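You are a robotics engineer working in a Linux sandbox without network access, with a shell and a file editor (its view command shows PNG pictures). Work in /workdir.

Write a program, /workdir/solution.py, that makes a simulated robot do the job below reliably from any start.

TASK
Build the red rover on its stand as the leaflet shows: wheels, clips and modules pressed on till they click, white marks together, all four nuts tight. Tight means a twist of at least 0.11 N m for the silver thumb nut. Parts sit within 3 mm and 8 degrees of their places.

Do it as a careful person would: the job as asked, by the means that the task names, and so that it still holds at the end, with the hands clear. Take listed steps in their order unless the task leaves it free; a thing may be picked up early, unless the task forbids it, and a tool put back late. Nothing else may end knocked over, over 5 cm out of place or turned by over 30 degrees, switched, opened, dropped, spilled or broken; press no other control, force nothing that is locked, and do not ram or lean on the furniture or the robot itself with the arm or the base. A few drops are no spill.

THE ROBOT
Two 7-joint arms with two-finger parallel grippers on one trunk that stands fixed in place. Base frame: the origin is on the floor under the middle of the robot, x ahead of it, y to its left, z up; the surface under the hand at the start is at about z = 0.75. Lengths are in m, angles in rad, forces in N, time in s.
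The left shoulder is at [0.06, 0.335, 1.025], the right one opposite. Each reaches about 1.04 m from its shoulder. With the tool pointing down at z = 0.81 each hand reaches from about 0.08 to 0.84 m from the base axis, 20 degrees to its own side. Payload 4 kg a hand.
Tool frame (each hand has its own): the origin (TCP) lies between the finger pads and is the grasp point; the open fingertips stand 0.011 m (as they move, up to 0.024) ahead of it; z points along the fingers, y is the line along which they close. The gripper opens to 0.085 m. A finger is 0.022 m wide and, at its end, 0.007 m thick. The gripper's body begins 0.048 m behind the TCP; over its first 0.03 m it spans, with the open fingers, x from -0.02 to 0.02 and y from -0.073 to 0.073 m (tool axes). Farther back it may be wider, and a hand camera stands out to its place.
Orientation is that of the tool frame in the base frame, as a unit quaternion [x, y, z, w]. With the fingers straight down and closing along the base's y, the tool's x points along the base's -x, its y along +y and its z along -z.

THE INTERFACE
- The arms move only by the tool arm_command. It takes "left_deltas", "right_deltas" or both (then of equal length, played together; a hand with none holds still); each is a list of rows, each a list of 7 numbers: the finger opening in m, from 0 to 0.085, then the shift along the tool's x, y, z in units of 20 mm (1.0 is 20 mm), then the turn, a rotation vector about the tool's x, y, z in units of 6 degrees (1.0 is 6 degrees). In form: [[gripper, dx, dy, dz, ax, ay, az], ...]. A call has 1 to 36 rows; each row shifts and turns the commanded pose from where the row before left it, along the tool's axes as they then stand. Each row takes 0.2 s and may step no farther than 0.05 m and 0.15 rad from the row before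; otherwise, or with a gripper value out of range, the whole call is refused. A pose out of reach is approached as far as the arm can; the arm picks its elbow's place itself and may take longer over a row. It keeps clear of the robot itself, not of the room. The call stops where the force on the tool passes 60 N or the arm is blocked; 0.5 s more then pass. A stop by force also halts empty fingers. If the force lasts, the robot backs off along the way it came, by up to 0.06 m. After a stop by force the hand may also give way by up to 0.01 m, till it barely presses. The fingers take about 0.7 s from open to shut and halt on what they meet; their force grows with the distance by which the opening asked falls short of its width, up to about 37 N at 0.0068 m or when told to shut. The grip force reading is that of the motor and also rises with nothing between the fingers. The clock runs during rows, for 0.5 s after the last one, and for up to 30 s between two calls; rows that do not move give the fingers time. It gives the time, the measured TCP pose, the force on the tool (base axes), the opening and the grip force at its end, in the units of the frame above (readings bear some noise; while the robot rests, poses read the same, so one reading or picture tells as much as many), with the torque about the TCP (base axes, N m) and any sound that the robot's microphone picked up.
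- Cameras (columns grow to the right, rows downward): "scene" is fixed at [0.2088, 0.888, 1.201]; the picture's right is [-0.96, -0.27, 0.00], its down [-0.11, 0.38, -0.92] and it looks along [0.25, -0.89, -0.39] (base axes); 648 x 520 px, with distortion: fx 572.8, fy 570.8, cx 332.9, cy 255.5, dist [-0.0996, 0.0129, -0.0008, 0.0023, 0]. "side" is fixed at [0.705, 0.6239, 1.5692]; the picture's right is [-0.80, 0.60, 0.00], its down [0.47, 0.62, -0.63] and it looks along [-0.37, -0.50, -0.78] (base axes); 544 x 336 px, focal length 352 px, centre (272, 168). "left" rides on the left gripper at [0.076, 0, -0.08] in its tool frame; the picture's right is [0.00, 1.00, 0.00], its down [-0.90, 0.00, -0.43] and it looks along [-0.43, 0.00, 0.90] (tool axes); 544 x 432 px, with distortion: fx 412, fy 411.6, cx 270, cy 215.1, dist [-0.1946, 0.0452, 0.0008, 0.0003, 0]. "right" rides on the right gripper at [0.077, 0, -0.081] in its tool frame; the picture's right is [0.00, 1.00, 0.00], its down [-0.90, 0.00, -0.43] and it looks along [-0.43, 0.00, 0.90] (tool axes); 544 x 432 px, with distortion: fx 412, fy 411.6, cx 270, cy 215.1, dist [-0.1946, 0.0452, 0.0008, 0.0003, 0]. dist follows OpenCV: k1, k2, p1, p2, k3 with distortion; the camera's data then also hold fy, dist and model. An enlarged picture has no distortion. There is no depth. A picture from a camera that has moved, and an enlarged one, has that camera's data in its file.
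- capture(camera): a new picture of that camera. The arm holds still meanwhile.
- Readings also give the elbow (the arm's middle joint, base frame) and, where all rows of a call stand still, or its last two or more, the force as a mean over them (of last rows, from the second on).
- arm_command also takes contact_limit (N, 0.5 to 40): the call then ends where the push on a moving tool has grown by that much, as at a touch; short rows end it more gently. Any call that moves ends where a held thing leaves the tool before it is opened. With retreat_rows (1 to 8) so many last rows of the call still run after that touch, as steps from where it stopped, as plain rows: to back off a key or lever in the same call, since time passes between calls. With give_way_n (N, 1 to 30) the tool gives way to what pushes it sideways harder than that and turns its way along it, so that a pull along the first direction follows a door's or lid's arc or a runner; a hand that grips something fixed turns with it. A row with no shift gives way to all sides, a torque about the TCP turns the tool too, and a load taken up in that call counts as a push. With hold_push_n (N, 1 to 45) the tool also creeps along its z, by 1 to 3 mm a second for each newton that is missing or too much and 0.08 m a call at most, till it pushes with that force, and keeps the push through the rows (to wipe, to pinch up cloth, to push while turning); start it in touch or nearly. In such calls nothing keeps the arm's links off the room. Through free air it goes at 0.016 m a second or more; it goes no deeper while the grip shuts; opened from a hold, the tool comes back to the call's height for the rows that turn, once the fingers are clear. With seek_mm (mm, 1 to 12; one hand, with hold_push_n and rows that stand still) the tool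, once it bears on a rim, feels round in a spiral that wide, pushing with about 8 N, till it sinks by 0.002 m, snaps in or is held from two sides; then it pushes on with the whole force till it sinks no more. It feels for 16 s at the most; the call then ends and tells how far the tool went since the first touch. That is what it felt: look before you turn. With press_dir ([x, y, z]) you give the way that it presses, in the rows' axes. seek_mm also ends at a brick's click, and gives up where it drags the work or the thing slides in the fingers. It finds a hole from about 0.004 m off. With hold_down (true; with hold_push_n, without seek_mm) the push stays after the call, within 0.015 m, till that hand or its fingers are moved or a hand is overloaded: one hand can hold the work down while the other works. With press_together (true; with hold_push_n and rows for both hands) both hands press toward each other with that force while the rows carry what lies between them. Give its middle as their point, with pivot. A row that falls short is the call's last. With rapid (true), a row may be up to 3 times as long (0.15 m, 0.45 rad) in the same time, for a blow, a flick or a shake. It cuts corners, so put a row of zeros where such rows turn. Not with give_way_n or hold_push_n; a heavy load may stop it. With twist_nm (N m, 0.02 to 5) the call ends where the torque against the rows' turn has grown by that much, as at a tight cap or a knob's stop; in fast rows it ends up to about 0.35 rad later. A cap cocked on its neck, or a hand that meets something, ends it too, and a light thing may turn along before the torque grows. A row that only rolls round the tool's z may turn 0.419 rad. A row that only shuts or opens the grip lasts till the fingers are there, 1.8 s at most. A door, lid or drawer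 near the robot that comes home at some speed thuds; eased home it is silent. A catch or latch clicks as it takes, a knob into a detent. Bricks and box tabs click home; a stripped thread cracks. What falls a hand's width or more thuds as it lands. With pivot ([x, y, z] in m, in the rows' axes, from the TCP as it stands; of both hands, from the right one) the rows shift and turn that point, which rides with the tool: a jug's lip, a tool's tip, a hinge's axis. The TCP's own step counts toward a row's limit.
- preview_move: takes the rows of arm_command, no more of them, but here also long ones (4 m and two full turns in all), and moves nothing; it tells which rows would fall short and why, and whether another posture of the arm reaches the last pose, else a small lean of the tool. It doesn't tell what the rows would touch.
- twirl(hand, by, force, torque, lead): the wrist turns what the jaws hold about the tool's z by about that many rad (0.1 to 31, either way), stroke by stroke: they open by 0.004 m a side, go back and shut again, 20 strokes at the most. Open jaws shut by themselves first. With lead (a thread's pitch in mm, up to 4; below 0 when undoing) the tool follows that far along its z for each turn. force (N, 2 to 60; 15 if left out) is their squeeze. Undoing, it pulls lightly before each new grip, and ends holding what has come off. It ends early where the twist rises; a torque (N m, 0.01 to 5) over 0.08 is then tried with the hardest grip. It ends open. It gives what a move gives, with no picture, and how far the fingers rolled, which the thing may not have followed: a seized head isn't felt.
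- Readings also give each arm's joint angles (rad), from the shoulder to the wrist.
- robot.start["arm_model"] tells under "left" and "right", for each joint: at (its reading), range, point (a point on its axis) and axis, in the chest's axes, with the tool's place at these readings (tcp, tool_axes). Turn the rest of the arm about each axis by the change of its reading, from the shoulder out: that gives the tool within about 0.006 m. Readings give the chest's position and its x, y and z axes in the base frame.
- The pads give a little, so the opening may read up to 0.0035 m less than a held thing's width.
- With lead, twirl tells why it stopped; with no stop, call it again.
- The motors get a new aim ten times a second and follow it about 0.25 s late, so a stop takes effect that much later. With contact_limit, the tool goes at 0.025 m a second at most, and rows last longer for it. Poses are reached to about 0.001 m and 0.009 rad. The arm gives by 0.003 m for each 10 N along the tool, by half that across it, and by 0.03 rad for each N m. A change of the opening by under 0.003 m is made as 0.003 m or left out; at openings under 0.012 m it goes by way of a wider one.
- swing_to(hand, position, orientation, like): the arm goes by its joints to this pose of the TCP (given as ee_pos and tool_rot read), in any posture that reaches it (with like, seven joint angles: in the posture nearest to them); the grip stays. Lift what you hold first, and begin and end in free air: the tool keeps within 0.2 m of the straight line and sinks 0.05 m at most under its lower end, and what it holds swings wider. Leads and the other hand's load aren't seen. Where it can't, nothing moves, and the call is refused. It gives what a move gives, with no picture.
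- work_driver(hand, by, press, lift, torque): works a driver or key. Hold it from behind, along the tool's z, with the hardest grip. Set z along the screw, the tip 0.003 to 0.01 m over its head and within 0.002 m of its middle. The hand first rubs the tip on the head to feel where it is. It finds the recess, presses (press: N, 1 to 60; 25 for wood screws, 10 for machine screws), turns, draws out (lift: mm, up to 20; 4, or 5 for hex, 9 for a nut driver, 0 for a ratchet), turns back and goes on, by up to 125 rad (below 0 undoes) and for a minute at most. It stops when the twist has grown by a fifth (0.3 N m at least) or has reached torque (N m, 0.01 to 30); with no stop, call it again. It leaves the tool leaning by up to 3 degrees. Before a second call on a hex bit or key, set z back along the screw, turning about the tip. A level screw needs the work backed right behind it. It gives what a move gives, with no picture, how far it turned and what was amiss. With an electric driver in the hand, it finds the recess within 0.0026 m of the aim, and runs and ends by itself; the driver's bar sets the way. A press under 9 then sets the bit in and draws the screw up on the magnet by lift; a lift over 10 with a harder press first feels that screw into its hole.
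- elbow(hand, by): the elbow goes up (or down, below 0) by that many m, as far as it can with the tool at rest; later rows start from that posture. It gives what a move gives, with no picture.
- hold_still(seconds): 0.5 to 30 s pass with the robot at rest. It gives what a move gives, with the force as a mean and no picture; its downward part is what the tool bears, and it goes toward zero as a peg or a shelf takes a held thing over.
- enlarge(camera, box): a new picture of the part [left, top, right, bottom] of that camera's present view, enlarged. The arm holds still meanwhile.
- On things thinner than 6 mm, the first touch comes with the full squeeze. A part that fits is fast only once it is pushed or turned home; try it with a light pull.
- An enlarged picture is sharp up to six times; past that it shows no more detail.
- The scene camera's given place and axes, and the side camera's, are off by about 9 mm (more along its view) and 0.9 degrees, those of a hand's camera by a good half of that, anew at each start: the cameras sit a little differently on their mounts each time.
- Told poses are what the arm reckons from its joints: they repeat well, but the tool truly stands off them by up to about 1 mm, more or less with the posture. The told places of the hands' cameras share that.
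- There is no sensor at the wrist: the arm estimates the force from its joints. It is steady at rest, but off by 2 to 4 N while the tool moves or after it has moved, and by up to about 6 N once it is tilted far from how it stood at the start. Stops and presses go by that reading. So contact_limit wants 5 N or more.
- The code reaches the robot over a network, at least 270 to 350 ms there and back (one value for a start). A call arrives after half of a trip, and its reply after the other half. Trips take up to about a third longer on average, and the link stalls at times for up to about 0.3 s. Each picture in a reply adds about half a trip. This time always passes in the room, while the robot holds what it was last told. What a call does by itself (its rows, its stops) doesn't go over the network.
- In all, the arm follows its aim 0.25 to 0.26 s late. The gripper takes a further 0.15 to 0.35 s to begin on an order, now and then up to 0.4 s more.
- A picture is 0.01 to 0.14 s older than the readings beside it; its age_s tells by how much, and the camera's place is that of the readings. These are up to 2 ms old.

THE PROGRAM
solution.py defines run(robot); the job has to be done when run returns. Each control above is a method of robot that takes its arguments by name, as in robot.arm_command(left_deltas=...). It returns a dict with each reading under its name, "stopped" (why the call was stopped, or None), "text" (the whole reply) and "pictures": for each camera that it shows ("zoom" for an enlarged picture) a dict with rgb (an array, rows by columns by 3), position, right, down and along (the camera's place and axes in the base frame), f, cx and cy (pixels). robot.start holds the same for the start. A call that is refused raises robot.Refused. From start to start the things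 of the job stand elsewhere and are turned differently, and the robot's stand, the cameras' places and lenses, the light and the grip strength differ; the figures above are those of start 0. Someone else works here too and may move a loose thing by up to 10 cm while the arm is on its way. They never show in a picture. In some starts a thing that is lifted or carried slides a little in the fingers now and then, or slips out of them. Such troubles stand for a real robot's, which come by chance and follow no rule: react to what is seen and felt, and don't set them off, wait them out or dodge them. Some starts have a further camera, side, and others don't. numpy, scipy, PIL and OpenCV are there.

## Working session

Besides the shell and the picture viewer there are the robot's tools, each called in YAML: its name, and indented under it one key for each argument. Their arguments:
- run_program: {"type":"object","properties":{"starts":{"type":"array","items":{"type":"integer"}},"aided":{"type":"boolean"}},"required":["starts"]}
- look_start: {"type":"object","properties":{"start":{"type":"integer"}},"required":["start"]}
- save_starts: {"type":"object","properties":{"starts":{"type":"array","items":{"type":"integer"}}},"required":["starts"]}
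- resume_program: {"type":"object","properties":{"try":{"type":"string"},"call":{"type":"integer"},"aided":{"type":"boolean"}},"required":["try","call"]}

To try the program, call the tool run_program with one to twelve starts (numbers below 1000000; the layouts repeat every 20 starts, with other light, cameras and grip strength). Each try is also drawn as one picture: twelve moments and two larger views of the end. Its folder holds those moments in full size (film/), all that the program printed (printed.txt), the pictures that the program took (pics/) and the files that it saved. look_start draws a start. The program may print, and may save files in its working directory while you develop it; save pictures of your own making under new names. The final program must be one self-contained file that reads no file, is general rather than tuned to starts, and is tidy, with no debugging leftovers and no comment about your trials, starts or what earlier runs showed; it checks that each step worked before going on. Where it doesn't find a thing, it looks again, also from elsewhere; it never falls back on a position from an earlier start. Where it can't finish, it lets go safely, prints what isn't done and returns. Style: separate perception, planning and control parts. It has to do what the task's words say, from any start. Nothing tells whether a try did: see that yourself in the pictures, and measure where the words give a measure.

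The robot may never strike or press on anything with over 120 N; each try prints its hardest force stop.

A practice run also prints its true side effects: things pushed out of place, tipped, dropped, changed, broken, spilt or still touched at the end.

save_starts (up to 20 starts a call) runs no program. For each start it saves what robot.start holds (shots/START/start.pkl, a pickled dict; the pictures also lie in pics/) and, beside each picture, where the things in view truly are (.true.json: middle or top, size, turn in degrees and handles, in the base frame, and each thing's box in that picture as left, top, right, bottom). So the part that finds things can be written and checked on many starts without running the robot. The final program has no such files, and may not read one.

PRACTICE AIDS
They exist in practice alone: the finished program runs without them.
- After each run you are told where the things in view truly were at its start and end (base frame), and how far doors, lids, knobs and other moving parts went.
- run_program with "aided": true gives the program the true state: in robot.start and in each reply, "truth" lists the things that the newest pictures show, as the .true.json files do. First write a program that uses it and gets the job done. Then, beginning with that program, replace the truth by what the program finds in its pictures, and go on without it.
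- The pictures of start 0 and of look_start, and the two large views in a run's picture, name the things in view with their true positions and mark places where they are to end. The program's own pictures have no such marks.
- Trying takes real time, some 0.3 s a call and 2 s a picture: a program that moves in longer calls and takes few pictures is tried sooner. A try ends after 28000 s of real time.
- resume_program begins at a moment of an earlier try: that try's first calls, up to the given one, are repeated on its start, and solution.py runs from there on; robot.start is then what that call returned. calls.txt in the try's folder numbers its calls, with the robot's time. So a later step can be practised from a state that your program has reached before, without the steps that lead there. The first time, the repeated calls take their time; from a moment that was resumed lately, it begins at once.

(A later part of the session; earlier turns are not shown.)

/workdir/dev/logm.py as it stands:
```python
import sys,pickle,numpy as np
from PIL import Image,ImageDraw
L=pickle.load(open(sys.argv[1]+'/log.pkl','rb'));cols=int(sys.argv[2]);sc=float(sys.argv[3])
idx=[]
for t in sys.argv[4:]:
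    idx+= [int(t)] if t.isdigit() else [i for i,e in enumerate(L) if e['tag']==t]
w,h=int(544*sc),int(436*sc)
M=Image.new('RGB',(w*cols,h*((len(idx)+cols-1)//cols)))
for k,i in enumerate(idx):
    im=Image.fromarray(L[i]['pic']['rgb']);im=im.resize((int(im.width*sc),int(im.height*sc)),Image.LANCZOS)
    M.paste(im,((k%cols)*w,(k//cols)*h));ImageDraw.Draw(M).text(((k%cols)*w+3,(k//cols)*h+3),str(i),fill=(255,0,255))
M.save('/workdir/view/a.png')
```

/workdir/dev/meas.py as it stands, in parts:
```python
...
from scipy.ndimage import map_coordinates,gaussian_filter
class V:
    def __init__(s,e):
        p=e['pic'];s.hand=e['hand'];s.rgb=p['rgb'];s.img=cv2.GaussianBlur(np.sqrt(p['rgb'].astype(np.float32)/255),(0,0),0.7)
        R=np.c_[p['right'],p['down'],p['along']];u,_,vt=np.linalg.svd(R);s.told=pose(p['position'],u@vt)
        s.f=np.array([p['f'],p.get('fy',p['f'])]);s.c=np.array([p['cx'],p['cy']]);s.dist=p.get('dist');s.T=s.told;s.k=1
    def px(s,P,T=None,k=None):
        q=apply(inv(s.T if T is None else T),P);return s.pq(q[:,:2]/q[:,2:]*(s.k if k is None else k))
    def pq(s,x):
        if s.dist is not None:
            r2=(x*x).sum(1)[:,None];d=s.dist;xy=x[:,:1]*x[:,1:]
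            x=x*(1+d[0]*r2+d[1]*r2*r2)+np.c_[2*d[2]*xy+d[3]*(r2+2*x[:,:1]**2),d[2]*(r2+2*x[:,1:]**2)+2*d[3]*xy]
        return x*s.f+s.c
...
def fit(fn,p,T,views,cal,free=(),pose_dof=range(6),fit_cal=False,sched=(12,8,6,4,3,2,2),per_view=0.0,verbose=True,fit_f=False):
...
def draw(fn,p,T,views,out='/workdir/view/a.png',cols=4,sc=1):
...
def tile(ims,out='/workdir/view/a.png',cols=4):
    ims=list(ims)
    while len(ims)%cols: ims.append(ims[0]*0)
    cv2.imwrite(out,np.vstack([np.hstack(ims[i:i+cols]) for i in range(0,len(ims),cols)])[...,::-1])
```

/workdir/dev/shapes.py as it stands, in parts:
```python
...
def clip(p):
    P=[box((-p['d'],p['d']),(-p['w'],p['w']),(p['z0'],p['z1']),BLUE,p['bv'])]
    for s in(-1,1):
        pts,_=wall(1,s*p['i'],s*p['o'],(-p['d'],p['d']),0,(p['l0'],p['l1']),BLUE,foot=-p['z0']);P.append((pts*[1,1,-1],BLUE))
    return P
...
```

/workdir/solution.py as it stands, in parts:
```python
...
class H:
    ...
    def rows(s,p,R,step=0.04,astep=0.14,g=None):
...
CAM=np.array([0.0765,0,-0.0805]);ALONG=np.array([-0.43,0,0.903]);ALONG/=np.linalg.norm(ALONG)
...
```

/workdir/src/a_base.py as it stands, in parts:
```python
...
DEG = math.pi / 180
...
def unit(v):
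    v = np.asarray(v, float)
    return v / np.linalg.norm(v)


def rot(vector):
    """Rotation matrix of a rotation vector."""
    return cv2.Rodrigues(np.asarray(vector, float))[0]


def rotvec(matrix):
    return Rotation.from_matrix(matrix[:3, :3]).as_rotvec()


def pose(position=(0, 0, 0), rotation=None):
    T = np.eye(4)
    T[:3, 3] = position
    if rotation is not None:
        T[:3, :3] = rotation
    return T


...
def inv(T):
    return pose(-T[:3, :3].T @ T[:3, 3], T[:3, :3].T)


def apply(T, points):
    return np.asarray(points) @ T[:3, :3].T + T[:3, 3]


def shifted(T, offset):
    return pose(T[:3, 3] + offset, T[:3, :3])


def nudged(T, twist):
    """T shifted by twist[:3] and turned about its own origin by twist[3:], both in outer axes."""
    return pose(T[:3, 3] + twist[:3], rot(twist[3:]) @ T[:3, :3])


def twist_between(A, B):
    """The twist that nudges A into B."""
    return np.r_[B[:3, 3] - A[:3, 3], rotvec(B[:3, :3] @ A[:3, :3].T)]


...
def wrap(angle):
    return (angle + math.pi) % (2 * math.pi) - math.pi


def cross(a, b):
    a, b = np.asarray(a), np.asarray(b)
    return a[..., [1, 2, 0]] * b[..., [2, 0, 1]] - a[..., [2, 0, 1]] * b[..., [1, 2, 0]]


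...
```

View /workdir/view/a.png

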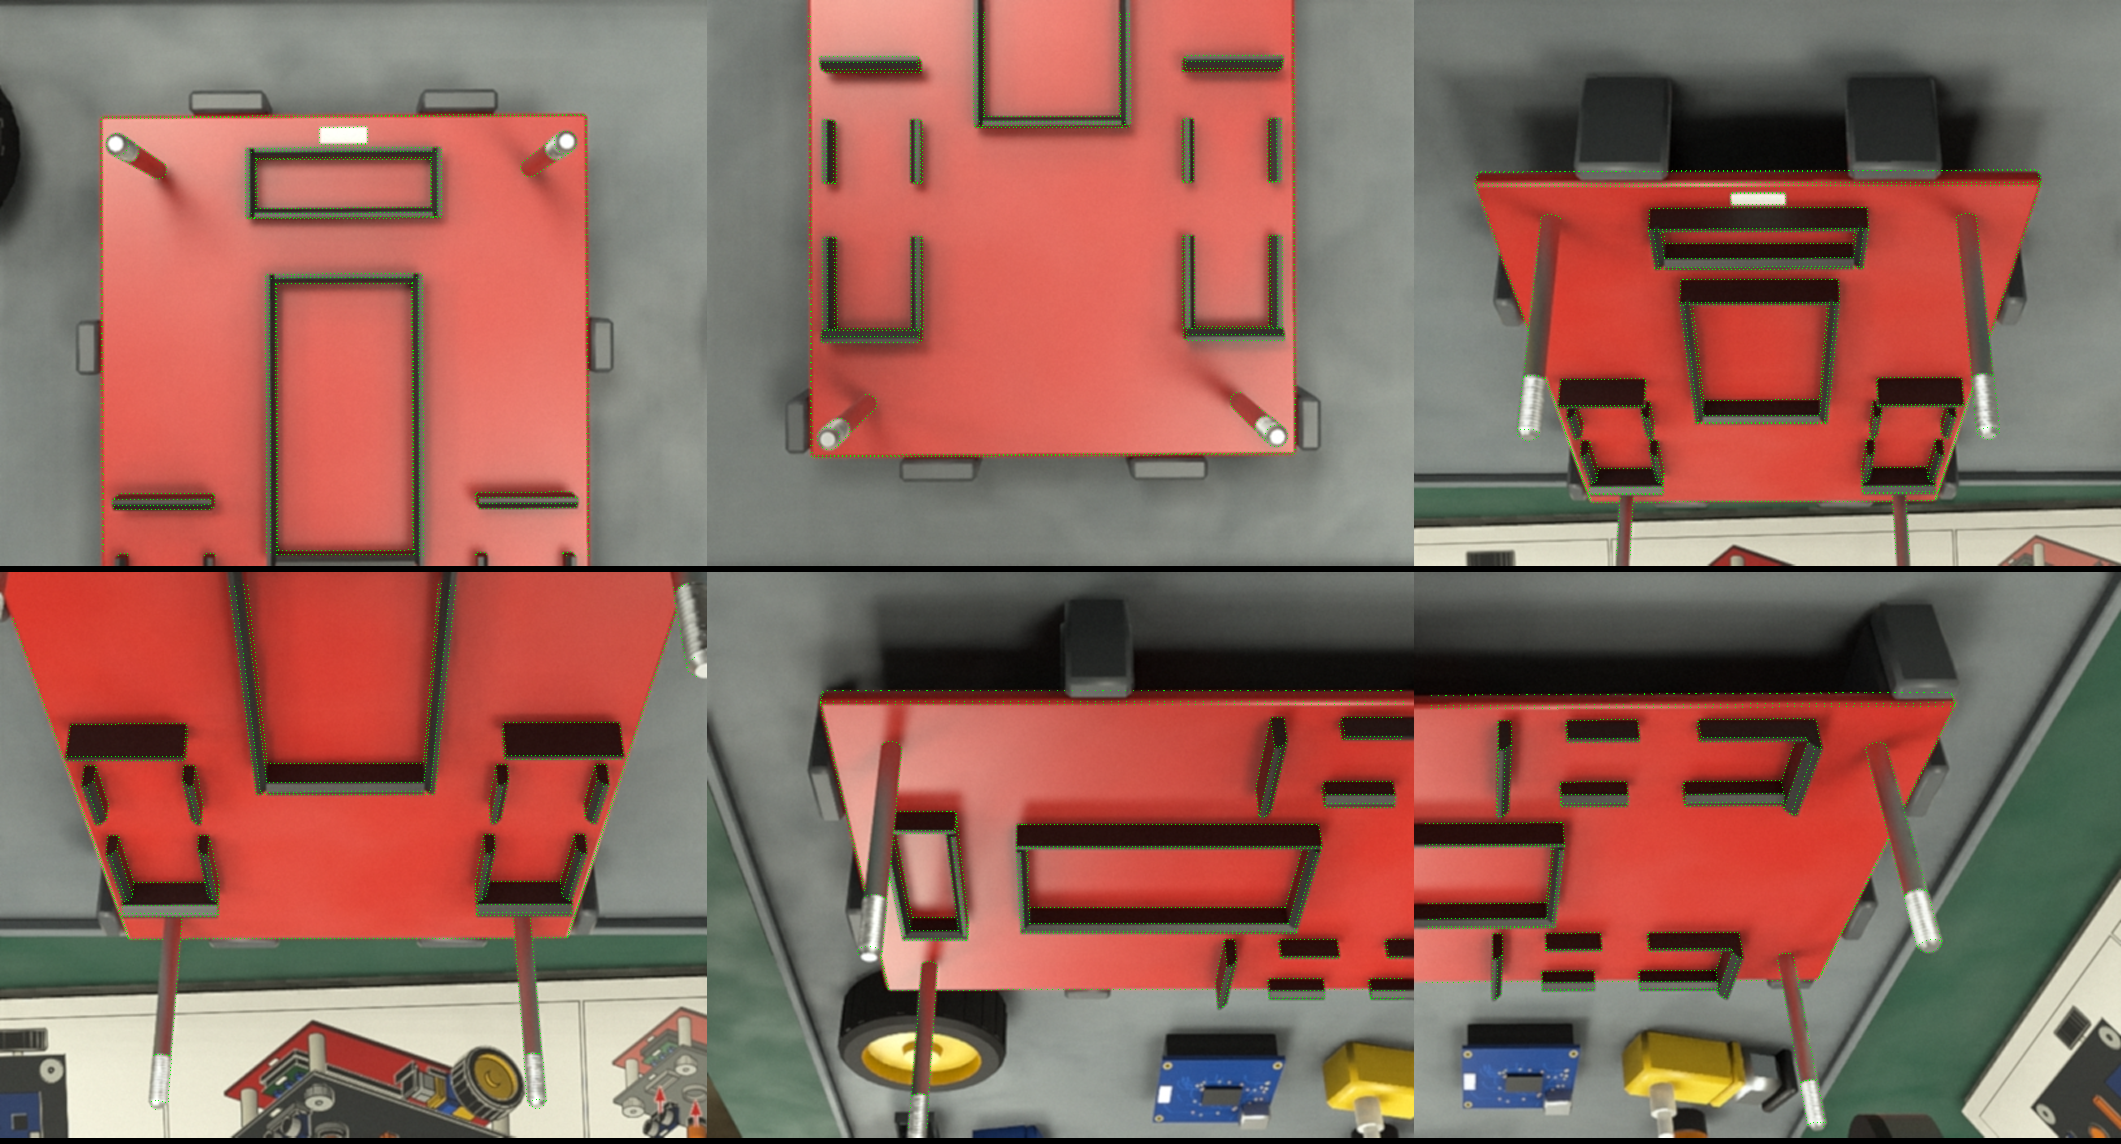

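```bash
cd /workdir/dev; export OMP_NUM_THREADS=1 OPENBLAS_NUM_THREADS=1; sed -i 's/s.img=cv2.GaussianBlur(np.sqrt(p\[.rgb.\].astype(np.float32)\/255),(0,0),0.7)/s.img=cv2.GaussianBlur((p["rgb"].astype(np.float32)\/255)**GAMMA[0],(0,0),0.7)/; s/^class V:/GAMMA=[1.0]\nclass V:/' meas.py
cat > m2.py <<'E'
from meas import *
L=pickle.load(open('/workdir/runs/005_start1/log.pkl','rb'))
p,T,cal=pickle.load(open('/workdir/dev/ch.pkl','rb'));cal['right'][6]=0
p.update(tt=1.5,s2=53.5,s3=55)
vs=[V(e) for e in L if e['tag']=='chassis' and e['hand']=='right']
p,T=fit(chassis,p,T,vs,cal,free=[k for k in p if k not in('L','tt')],fit_cal=True,sched=(4,3,3,2,2,2,2),per_view=.5);print(cal)
pickle.dump((p,T,cal),open('/workdir/dev/ch2.pkl','wb'))
def centre(v,uv,z):
    v.T=v.told@pose(cal[v.hand][:3],rot(cal[v.hand][3:6]));r=v.T[:3,:3]@np.r_[(np.array(uv)-v.c)/v.f,1];o=v.T[:3,3];return o+r*(z-o[2])/r[2]
ims=[]
k=2176/1928
for fn,tag,uv,zt,z0,R,fixed in [(motor,'motor',(260,248),.774,.7645,rot([0,0,-17*DEG]),['h']),(wheel,'wheel',(259,251),.777,.755,np.eye(3),[]),
   (clip,'clip',(221,152),.767,.761,rot([0,0,14*DEG])@rot([0,np.pi/2,0]),[]),(ctl,'ctl',(300*k,125*k),.766,.755,rot([0,0,np.pi]),[]),(beacon,'beacon',(244*k,228*k),.785,.755,np.eye(3),[]),
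   (sonar,'sonar',(172*k,165*k),.785,.755,rot([0,0,np.pi]),[])]:
    vs=[V(e) for e in L if e['tag']==tag and e['hand']=='right']
    c=centre(vs[0],uv,zt);c[2]=z0;T=pose(c,R)
    dof=(0,1,5) if tag not in('wheel','beacon') else (0,1)
    p,T=fit(fn,fn.p,T,vs[:1],cal,pose_dof=dof,sched=(20,14,10,6),verbose=False)
    p,T=fit(fn,p,T,vs,cal,pose_dof=dof,free=[k for k in p if k not in fixed],sched=(20,20,16,16,12,12,10,8,8,6,6,4,4,3,3,2,2),per_view=.15)
    d=draw(fn,p,T,vs,None);ims+=[d[0],d[2]]
tile(ims)
E
time python3 m2.py
```

```text
chassis pos [ 0.4594 -0.0313  0.7815] rv [ 4.0000e-02  1.0000e-02 -1.7997e+02] rms [0.48 0.4  0.44 0.48 0.36 0.36 0.43 0.43 0.38 0.42 0.36 0.37 0.49 0.34
 0.35 0.45 0.37 0.38 0.45 0.33 0.34 0.4  0.39 0.37]
{'W': 62.98, 'T': 4.05, 'l0': 1.45, 'l1': 1.55, 'bx': 22.02, 'bhx': 34.44, 'bhy': 17.42, 'bt': 2.42, 'bh': 6.85, 'lx': 82.12, 'lhx': 6.39, 'lhy': 22.41, 'lt': 2.4, 'lh': 5.85, 'my': 46.07, 'mhy': 9.8, 'mt': 2.64, 'mx': -33.57, 'mhx': 33.04, 'g0': -42.94, 'g1': -29.22, 'g2': -13.09, 'mh': 5.63, 'et': 2.93, 'ew': 12.37, 'eh': 8.56, 'sx': 86.15, 'sy': 48.07, 'sr': 2.35, 'tr': 2.51, 's1': 41.21, 's2': 52.64, 's3': 54.38, 'w0': 92.52, 'w1': 96.83, 'wy': 6.14}
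{'right': array([ 2.62454602e-03, -4.49623323e-03, -8.93914127e-03,  4.74262244e-03,
        1.53713538e-03,  2.83077046e-03, -8.53666620e-14])}
motor pos [ 0.544  -0.1965  0.7645] rv [  0.     0.   -17.46] rms [0.31 0.34 0.38 0.35]
{'g1': 4.7, 'w': 11.28, 'bv': 2.03, 'c0': 4.58, 'c1': 9.66, 'bv2': 1.1, 'k0': 27.67, 'k1': 32.68, 'cw': 10.45, 'ch': 8.67, 'cb': 3.83, 'kw': 11.18, 'kh': 9.47, 'r0': 4.67, 'z0': 20.11, 'sx': -21.46, 'r1': 2.75, 'z1': 29.1, 'r2': 1.79, 'z2': 30.11}
wheel pos [ 0.3646 -0.1494  0.755 ] rv [ 0.  0. -0.] rms [0.52 0.42 0.43 0.44]
{'r': 28.27, 'r1': 26.09, 'b': 2.51, 'h': 22.19, 'ry': 20.09}
clip pos [ 0.3771 -0.2737  0.761 ] rv [-10.87  89.52  10.87] rms [0.31 0.3  0.26 0.25]
{'d': 6.0, 'w': 12.84, 'z0': 23.06, 'z1': 28.12, 'bv': 1.11, 'i': 9.77, 'o': 12.88, 'l0': 1.25, 'l1': 1.96}
ctl pos [ 0.4695 -0.1973  0.755 ] rv [  -0.     -0.   -179.95] rms [0.25 0.41 0.36 0.31]
{'a': 18.83, 'b': 27.59, 'h': 12.59, 'A': 22.13, 'B': 27.6, 'H': 12.67, 'c0': -9.0, 'c1': 5.02, 'c': 7.02, 'ch': 14.59, 'u0': -21.56, 'u1': -10.47, 'v0': 9.02, 'v1': 21.06, 'uh': 18.68, 'w0': 17.17, 'w1': 21.31, 'wy': 7.1}
beacon pos [ 0.5447 -0.2633  0.755 ] rv [ 0. -0.  0.] rms [0.51 0.73 0.56 0.49]
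{'r': 9.89, 'h': 11.09, 'R': 9.99, 'h1': 26.52, 'r2': 8.39, 'h2': 31.08, 'r3': 3.58, 'h3': 34.31}
sonar pos [ 0.3522 -0.2636  0.755 ] rv [   0.     -0.   -179.96] rms [0.26 0.43 0.43 0.4 ]
{'a': 4.57, 'b': 20.96, 'h': 6.09, 'x0': -4.39, 'x1': 3.61, 'B': 22.49, 'H': 29.42, 'bv': 1.18, 'w0': -0.49, 'w1': 3.72, 'wy': 7.11, 'r': 8.05, 'r2': 6.57, 'e': 12.7, 'ey': 13.03, 'ez': 19.35}
real	0m11.321s
user	0m10.411s
sys	0m0.681s
```

View /workdir/view/a.png

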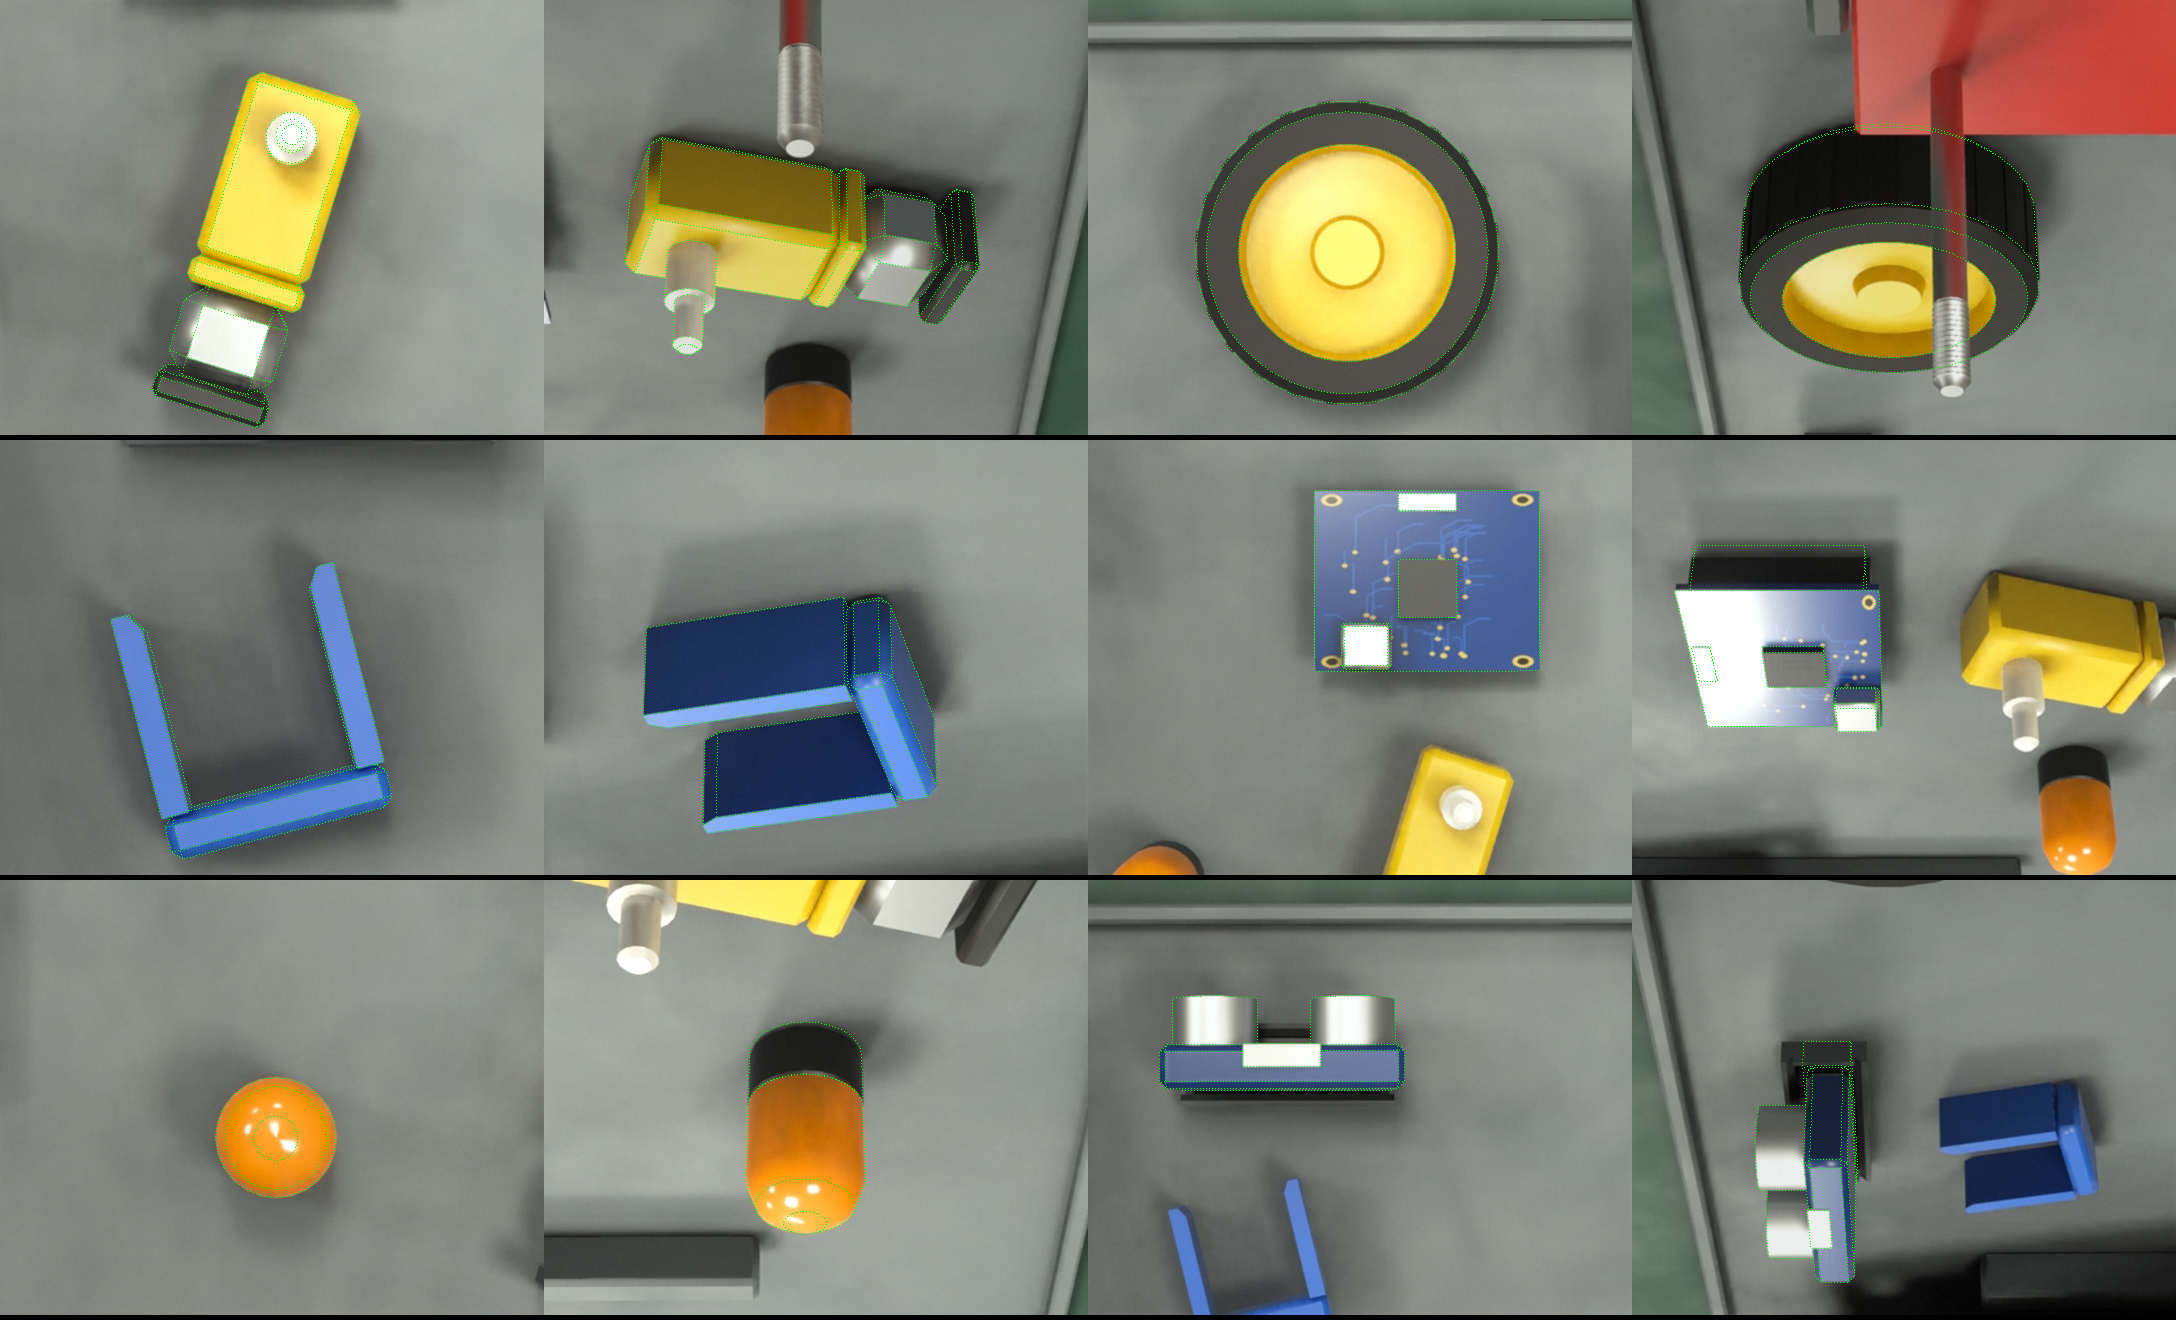

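```bash
cd /workdir
cat > dev/kin0.py <<'E'
class Chain:
    def __init__(s,model,chest):
        s.at=np.array(model['at']);s.lim=np.array(model['range']);s.pt=apply(chest,model['point']);s.ax=np.array(model['axis'])@chest[:3,:3].T
        s.ax/=np.linalg.norm(s.ax,axis=1)[:,None]
        u,_,vt=np.linalg.svd(np.array(model['tool_axes']).T);s.home=chest@pose(model['tcp'],u@vt)
        s.K=np.array([np.cross(np.eye(3),a) for a in s.ax]);s.K2=s.K@s.K
    def fk(s,q):
        q=np.atleast_2d(q);n=len(q);R=np.tile(np.eye(3),(n,1,1));t=np.zeros((n,3));P=np.zeros((n,7,3));A=np.zeros((n,7,3))
        d=q-s.at;sn,cs=np.sin(d)[...,None,None],1-np.cos(d)[...,None,None]
        for j in range(7):
            P[:,j]=R@s.pt[j]+t;A[:,j]=R@s.ax[j]
            R=R@(np.eye(3)+sn[:,j]*s.K[j]+cs[:,j]*s.K2[j]);t=P[:,j]-R@s.pt[j]
        T=np.tile(np.eye(4),(n,1,1));T[:,:3,:3]=R@s.home[:3,:3];T[:,:3,3]=R@s.home[:3,3]+t
        return T,P,A
    def ik(s,G,q,it=40,pull=.2):
        G=np.asarray(G).reshape(-1,4,4);q=np.array(np.broadcast_to(q,(len(G),7)))
        for i in range(it):
            T,P,A=s.fk(q)
            e=np.c_[G[:,:3,3]-T[:,:3,3],.3*Rotation.from_matrix(G[:,:3,:3]@T[:,:3,:3].transpose(0,2,1)).as_rotvec()]
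            J=np.concatenate([cross(A,T[:,None,:3,3]-P),.3*A],2).transpose(0,2,1)
            z=np.zeros_like(q);z[:,2]=-pull*q[:,2]*(i<it-4)
            dq=z+(J.transpose(0,2,1)@np.linalg.solve(J@J.transpose(0,2,1)+1e-4*np.eye(6),(e-(J@z[...,None])[...,0])[...,None]))[...,0]
            dq*=np.minimum(1,.4/np.maximum(np.abs(dq).max(1),1e-9))[:,None];q=q+dq;q[:,6]=wrap(q[:,6]);q=np.clip(q,s.lim[:,0]+.03,s.lim[:,1]-.03) if i>it//2 else np.c_[np.clip(q[:,:6],s.lim[:6,0]+.03,s.lim[:6,1]-.03),q[:,6]]
        return q,np.linalg.norm(e,axis=1)
DOWN=np.diag([-1.,1,-1]);CAM=np.array([0.0765,0,-0.0805]);ALONG=unit([-0.43,0,0.903])
def toolR(yaw,tilt): return rot([0,0,yaw*DEG])@rot([0,-tilt*DEG,0])@DOWN
LOG=[]
import pickle
class H:
    def __init__(s,robot,n):
        s.r=robot;s.n=n;st=robot.start;s.c=Chain(st['arm_model'][n],pose(st['chest position']));s.upd(st);s.g=.085
    def upd(s,r): s.last=r;s.T=pose(r[s.n+'_ee_pos'],Rotation.from_quat(r[s.n+'_tool_rot']).as_matrix());s.q=np.array(r[s.n+'_joint angles'])
    def swing(s,G,verbose=False):
        q,e=s.c.ik(G,[0,.5,0,1.4,0,1.2,0])
        if e[0]>.002: print('no ik',s.n,np.round(G[:3,3],2));return False
        t=s.last['clock']
        try: r=s.r.swing_to(hand=s.n,position=G[:3,3].tolist(),orientation=Rotation.from_matrix(G[:3,:3]).as_quat().tolist(),like=q[0].tolist())
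        except s.r.Refused as x: print('refused',x,np.round(q[0],2));return False
        q0=s.q;s.upd(r)
        if verbose: print('swing dt %.1f'%(r['clock']-t),'dqmax %.2f'%abs(q[0]-q0).max(),'q-like',np.round(s.q-q[0],2),'err',np.round(twist_between(s.T,G)*1e3,1),'fk',np.round((s.c.fk(s.q)[0][0,:3,3]-s.T[:3,3])*1e3,1),r['stopped'])
        return True
    def line(s,G,g=None,still=0,**k):
        if g is not None: s.g=g
        tw=twist_between(s.T,G);n=int(max(1,np.ceil(np.linalg.norm(tw[:3])/.04),np.ceil(np.linalg.norm(tw[3:])/.13)));rows=[];C=s.T
        for i in range(1,n+1):
            N=nudged(s.T,tw*i/n);d=inv(C)@N;rows.append([s.g,*(d[:3,3]/.02).tolist(),*(rotvec(d)/DEG/6).tolist()]);C=N
        r=s.r.arm_command(**{s.n+'_deltas':rows+[[s.g,0,0,0,0,0,0]]*still},**k);s.upd(r);return r
    def shot(s,P,size,tag):
        v=apply(inv(s.T),P)-CAM;z=v@ALONG;u=270+412*v[1]/z;w=215+412*(v@np.array([-0.903,0,-0.43]))/z
        if size is None: pic=s.r.capture(camera=s.n)['pictures'][s.n]
        else:
            k=412*size/z/2;pic=s.r.enlarge(camera=s.n,box=[int(max(0,u-k)),int(max(0,w-k*.8)),int(min(543,u+k)),int(min(431,w+k*.8))])['pictures']['zoom']
        LOG.append(dict(tag=tag,hand=s.n,T=s.T,q=s.q,pic=pic));pickle.dump(LOG,open('log.pkl','wb'))
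def viewpose(P,yaw,theta,d):
    R=toolR(yaw,theta-25.5);return pose(np.array(P)-d*(R@ALONG)-R@CAM,R)
E
cat src/a_base.py dev/kin0.py > solution.py; cat >> solution.py <<'E'
def run(robot):
    R,L=H(robot,'right'),H(robot,'left')
    C=np.array([0.56,-0.13,0.785])
    L.swing(pose([0.35,0.45,1.1],toolR(-90,0)),1)
    for yaw,th in [(0,20),(-90,10),(-180,20),(-270,45),(0,55)]:
        if R.swing(viewpose(C,yaw,th,.3),1): R.shot(C,None,'chassis')
    q=R.q;R.line(shifted(R.T,[0,0,.001]),still=10);print('drift',R.q-q)
    R.line(shifted(R.T,[0,0,.05]));print('drift',R.q-q)
    for yaw,th in [(0,15),(-60,55),(-270,55)]:
        for k,P,s in [('sonar',[0.505,-0.355,0.76],.09),('deck',[0.607,-0.548,0.773],.25),('ctl',[0.565,-0.315,0.76],.1)]:
            if R.swing(viewpose(P,yaw,th,.3)): R.shot(P,s,k)
    R.swing(pose([0.4,-0.4,1.1],toolR(-90,0)),1)
    for yaw,th in [(0,30),(-90,20),(-60,55),(-270,25),(-150,30)]:
        if L.swing(viewpose(C+[-.03,.08,0],yaw,th,.3),1): L.shot(C,None,'chassis')
    for yaw,th in [(0,15),(-90,65),(-270,55)]:
        for k,P,s in [('battery',[0.565,0.085,0.766],.1),('line',[0.405,0.0,0.757],.09),('spacer',[0.435,0.134,0.776],.07),('nut',[0.624,0.131,0.762],.06)]:
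            if L.swing(viewpose(P,yaw,th,.3)): L.shot(P,s,k)
    L.swing(pose([0.4,0.4,1.1],toolR(-90,0)),1)
    G=pose([0.45,-0.2,0.93],toolR(-90,0))
    R.swing(G,1)
    P=G[:3,3]+[0,0,.07]
    L.swing(viewpose(P,-90,88,.45),1)
    for yaw in(-90,-180):
        R.swing(pose(G[:3,3],toolR(yaw,0)))
        for g in(.085,.05,.022,0.0) if yaw==-90 else (.0,):
            r=R.line(R.T,g=g,still=2);L.shot(P,.27,'grip');LOG[-1].update(G=R.T,w=r['right_grip_width']);print(g,r['right_grip_width'],r['right_grip_force'])
            if yaw==-90: R.shot(P,None,'own');LOG[-1].update(G=R.T,w=r['right_grip_width'])
        L.shot(P,None,'arm');LOG[-1].update(G=R.T,w=r['right_grip_width'])
    pickle.dump(LOG,open('log.pkl','wb'))
E
```

```text
(no output)
```

run_program:
  starts: [5]

```text
start 5: the program ran to its end; ended at 231 s after 75 calls; force stops 0; side effects: none; picture: runs/006_start5/film.png
truly, at the start (base frame, m): gear motor middle [0.645, -0.292, 0.775], turned -90.0 degrees; gear motor middle [0.633, -0.002, 0.775], turned -30.0 degrees; rover battery middle [0.565, 0.085, 0.766], turned 180.0 degrees; deck spacer middle [0.435, 0.134, 0.776], turned -44.0 degrees; deck spacer middle [0.632, 0.251, 0.776], turned 115.0 degrees; deck spacer middle [0.56, 0.278, 0.776], turned 117.0 degrees; deck spacer middle [0.412, 0.266, 0.771], turned -137.0 degrees; rover deck middle [0.607, -0.548, 0.773], turned 21.0 degrees; drive wheel middle [0.49, -0.28, 0.766], turned -90.0 degrees; drive wheel middle [0.49, 0.02, 0.766], turned -90.0 degrees; motor clip middle [0.576, -0.377, 0.761], turned 82.0 degrees; motor clip middle [0.439, -0.22, 0.761], turned 96.0 degrees; silver thumb nut middle [0.776, 0.135, 0.757], turned -171.0 degrees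; silver thumb nut middle [0.683, 0.135, 0.762], turned 115.0 degrees; silver thumb nut middle [0.624, 0.131, 0.762], turned 58.0 degrees; silver thumb nut middle [0.66, 0.305, 0.757], turned -172.0 degrees
truly, at the end (base frame, m): gear motor middle [0.645, -0.292, 0.775], turned -90.0 degrees; gear motor middle [0.633, -0.002, 0.775], turned -30.0 degrees; rover battery middle [0.565, 0.085, 0.766], turned 180.0 degrees; deck spacer middle [0.435, 0.134, 0.776], turned -44.0 degrees; deck spacer middle [0.632, 0.251, 0.776], turned 115.0 degrees; deck spacer middle [0.56, 0.278, 0.776], turned 117.0 degrees; deck spacer middle [0.412, 0.266, 0.771], turned -137.0 degrees; rover deck middle [0.607, -0.548, 0.773], turned 21.0 degrees; drive wheel middle [0.49, -0.28, 0.766], turned -90.0 degrees; drive wheel middle [0.49, 0.02, 0.766], turned -90.0 degrees; motor clip middle [0.576, -0.377, 0.761], turned 82.0 degrees; motor clip middle [0.439, -0.22, 0.761], turned 96.0 degrees; silver thumb nut middle [0.776, 0.135, 0.757], turned -171.0 degrees; silver thumb nut middle [0.683, 0.135, 0.762], turned 115.0 degrees; silver thumb nut middle [0.624, 0.131, 0.762], turned 58.0 degrees; silver thumb nut middle [0.66, 0.305, 0.757], turned -172.0 degrees
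swing dt 11.4 dqmax 3.65 q-like [ 0.15 -0.01  0.14  0.01  0.   -0.   -0.  ] err [ 0.2  0.1 -0.2 -2.8 -0.  -2.8] fk [-0.3 -0.3 -0.3] None
swing dt 16.0 dqmax 1.47 q-like [-0.03  0.   -0.05 -0.    0.02  0.   -0.02] err [-0.5  0.2 -0.1 -3.8 -2.   4.2] fk [0.4 0.1 0. ] None
swing dt 5.5 dqmax 1.32 q-like [-0.01  0.   -0.02 -0.01  0.01  0.   -0.01] err [-0.4  0.2 -0.3 -0.5 -3.6 -4.8] fk [-0.   0.1 -0. ] None
swing dt 7.0 dqmax 1.82 q-like [ 0.01 -0.    0.01  0.01 -0.   -0.    0.01] err [ 0.5  0.   0.2  2.2  2.  -3.9] fk [-0.2 -0.3  0.3] None
swing dt 4.3 dqmax 0.98 q-like [ 0.02 -0.    0.03  0.   -0.01  0.    0.02] err [ 0.   0.4 -0.7  2.1  3.3 -2.3] fk [-0.2  0.6 -0.1] None
swing dt 10.2 dqmax 3.03 q-like [-0.06  0.   -0.08 -0.    0.04  0.01 -0.04] err [0.1 0.2 0.  1.9 0.8 0.5] fk [-0.   0.6  0.4] None
drift [-0.003 -0.001 -0.001 -0.002 -0.005  0.004  0.005]
drift [-0.066 -0.103 -0.075 -0.096 -0.211  0.157  0.248]
no ik right [ 0.49 -0.36  0.96]
no ik right [ 0.55 -0.32  0.96]
no ik right [ 0.61 -0.69  0.91]
swing dt 10.0 dqmax 2.68 q-like [-0.05  0.   -0.05 -0.    0.    0.   -0.  ] err [ 0.3  0.2  0.  -1.4 -1.4  1.4] fk [0.2 0.  0.1] None
swing dt 100.3 dqmax 3.51 q-like [-0.03  0.   -0.05 -0.    0.03  0.   -0.02] err [-0.1  0.1 -0.1  3.9 -2.5  2.2] fk [-0.3 -0.9  0.3] None
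swing dt 14.6 dqmax 4.56 q-like [ 0.01  0.    0.03 -0.   -0.02  0.    0.02] err [ 0.2  0.1  0.2 -1.7 -1.5  2.8] fk [ 0.3  0.7 -0.4] None
swing dt 4.6 dqmax 1.13 q-like [-0.03  0.   -0.03 -0.    0.01 -0.   -0.  ] err [-0.1 -0.2 -0.2  2.3 -2.1  2.1] fk [ 0.1 -0.1 -0.1] None
swing dt 9.2 dqmax 2.64 q-like [-0.   -0.   -0.01  0.01  0.   -0.01  0.  ] err [ 0.  -0.3  0.3  2.6  0.   2.8] fk [-0.5  0.2 -0.4] None
swing dt 7.0 dqmax 1.90 q-like [-0.   -0.    0.    0.   -0.01 -0.    0.01] err [-0.3 -0.4 -0.   1.8  0.4  3.5] fk [-0.6 -0.   0.3] None
no ik left [ 0.56 -0.05  0.91]
no ik left [ 0.41 -0.14  0.9 ]
no ik left [ 0.62 -0.01  0.9 ]
swing dt 7.2 dqmax 1.95 q-like [ 0.07 -0.    0.08  0.   -0.01  0.    0.01] err [-0.2  0.2 -0.2  0.  -2.8  1.4] fk [-0.   0.3 -0.2] None
swing dt 104.7 dqmax 0.57 q-like [-0.04  0.   -0.05 -0.    0.02  0.   -0.03] err [-0.4 -0.2  0.3  0.  -2.8  1.4] fk [-0.1  0.6  0. ] None
swing dt 6.8 dqmax 1.07 q-like [-0.01 -0.   -0.02  0.    0.   -0.01 -0.01] err [ 0.6  0.4  0.8 -2.7 -1.5 -2.4] fk [ 0.9  0.8 -0. ] None
0.085 0.0851 0.0
0.05 0.0504 0.1
0.022 0.0223 0.0
0.0 0.0 27.2
0.0 0.0 27.3
```

```bash
cd /workdir; d=$(ls -d runs/*|tail -1); python3 dev/logm.py $d 4 1 grip arm own
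```

```text
(no output)
```

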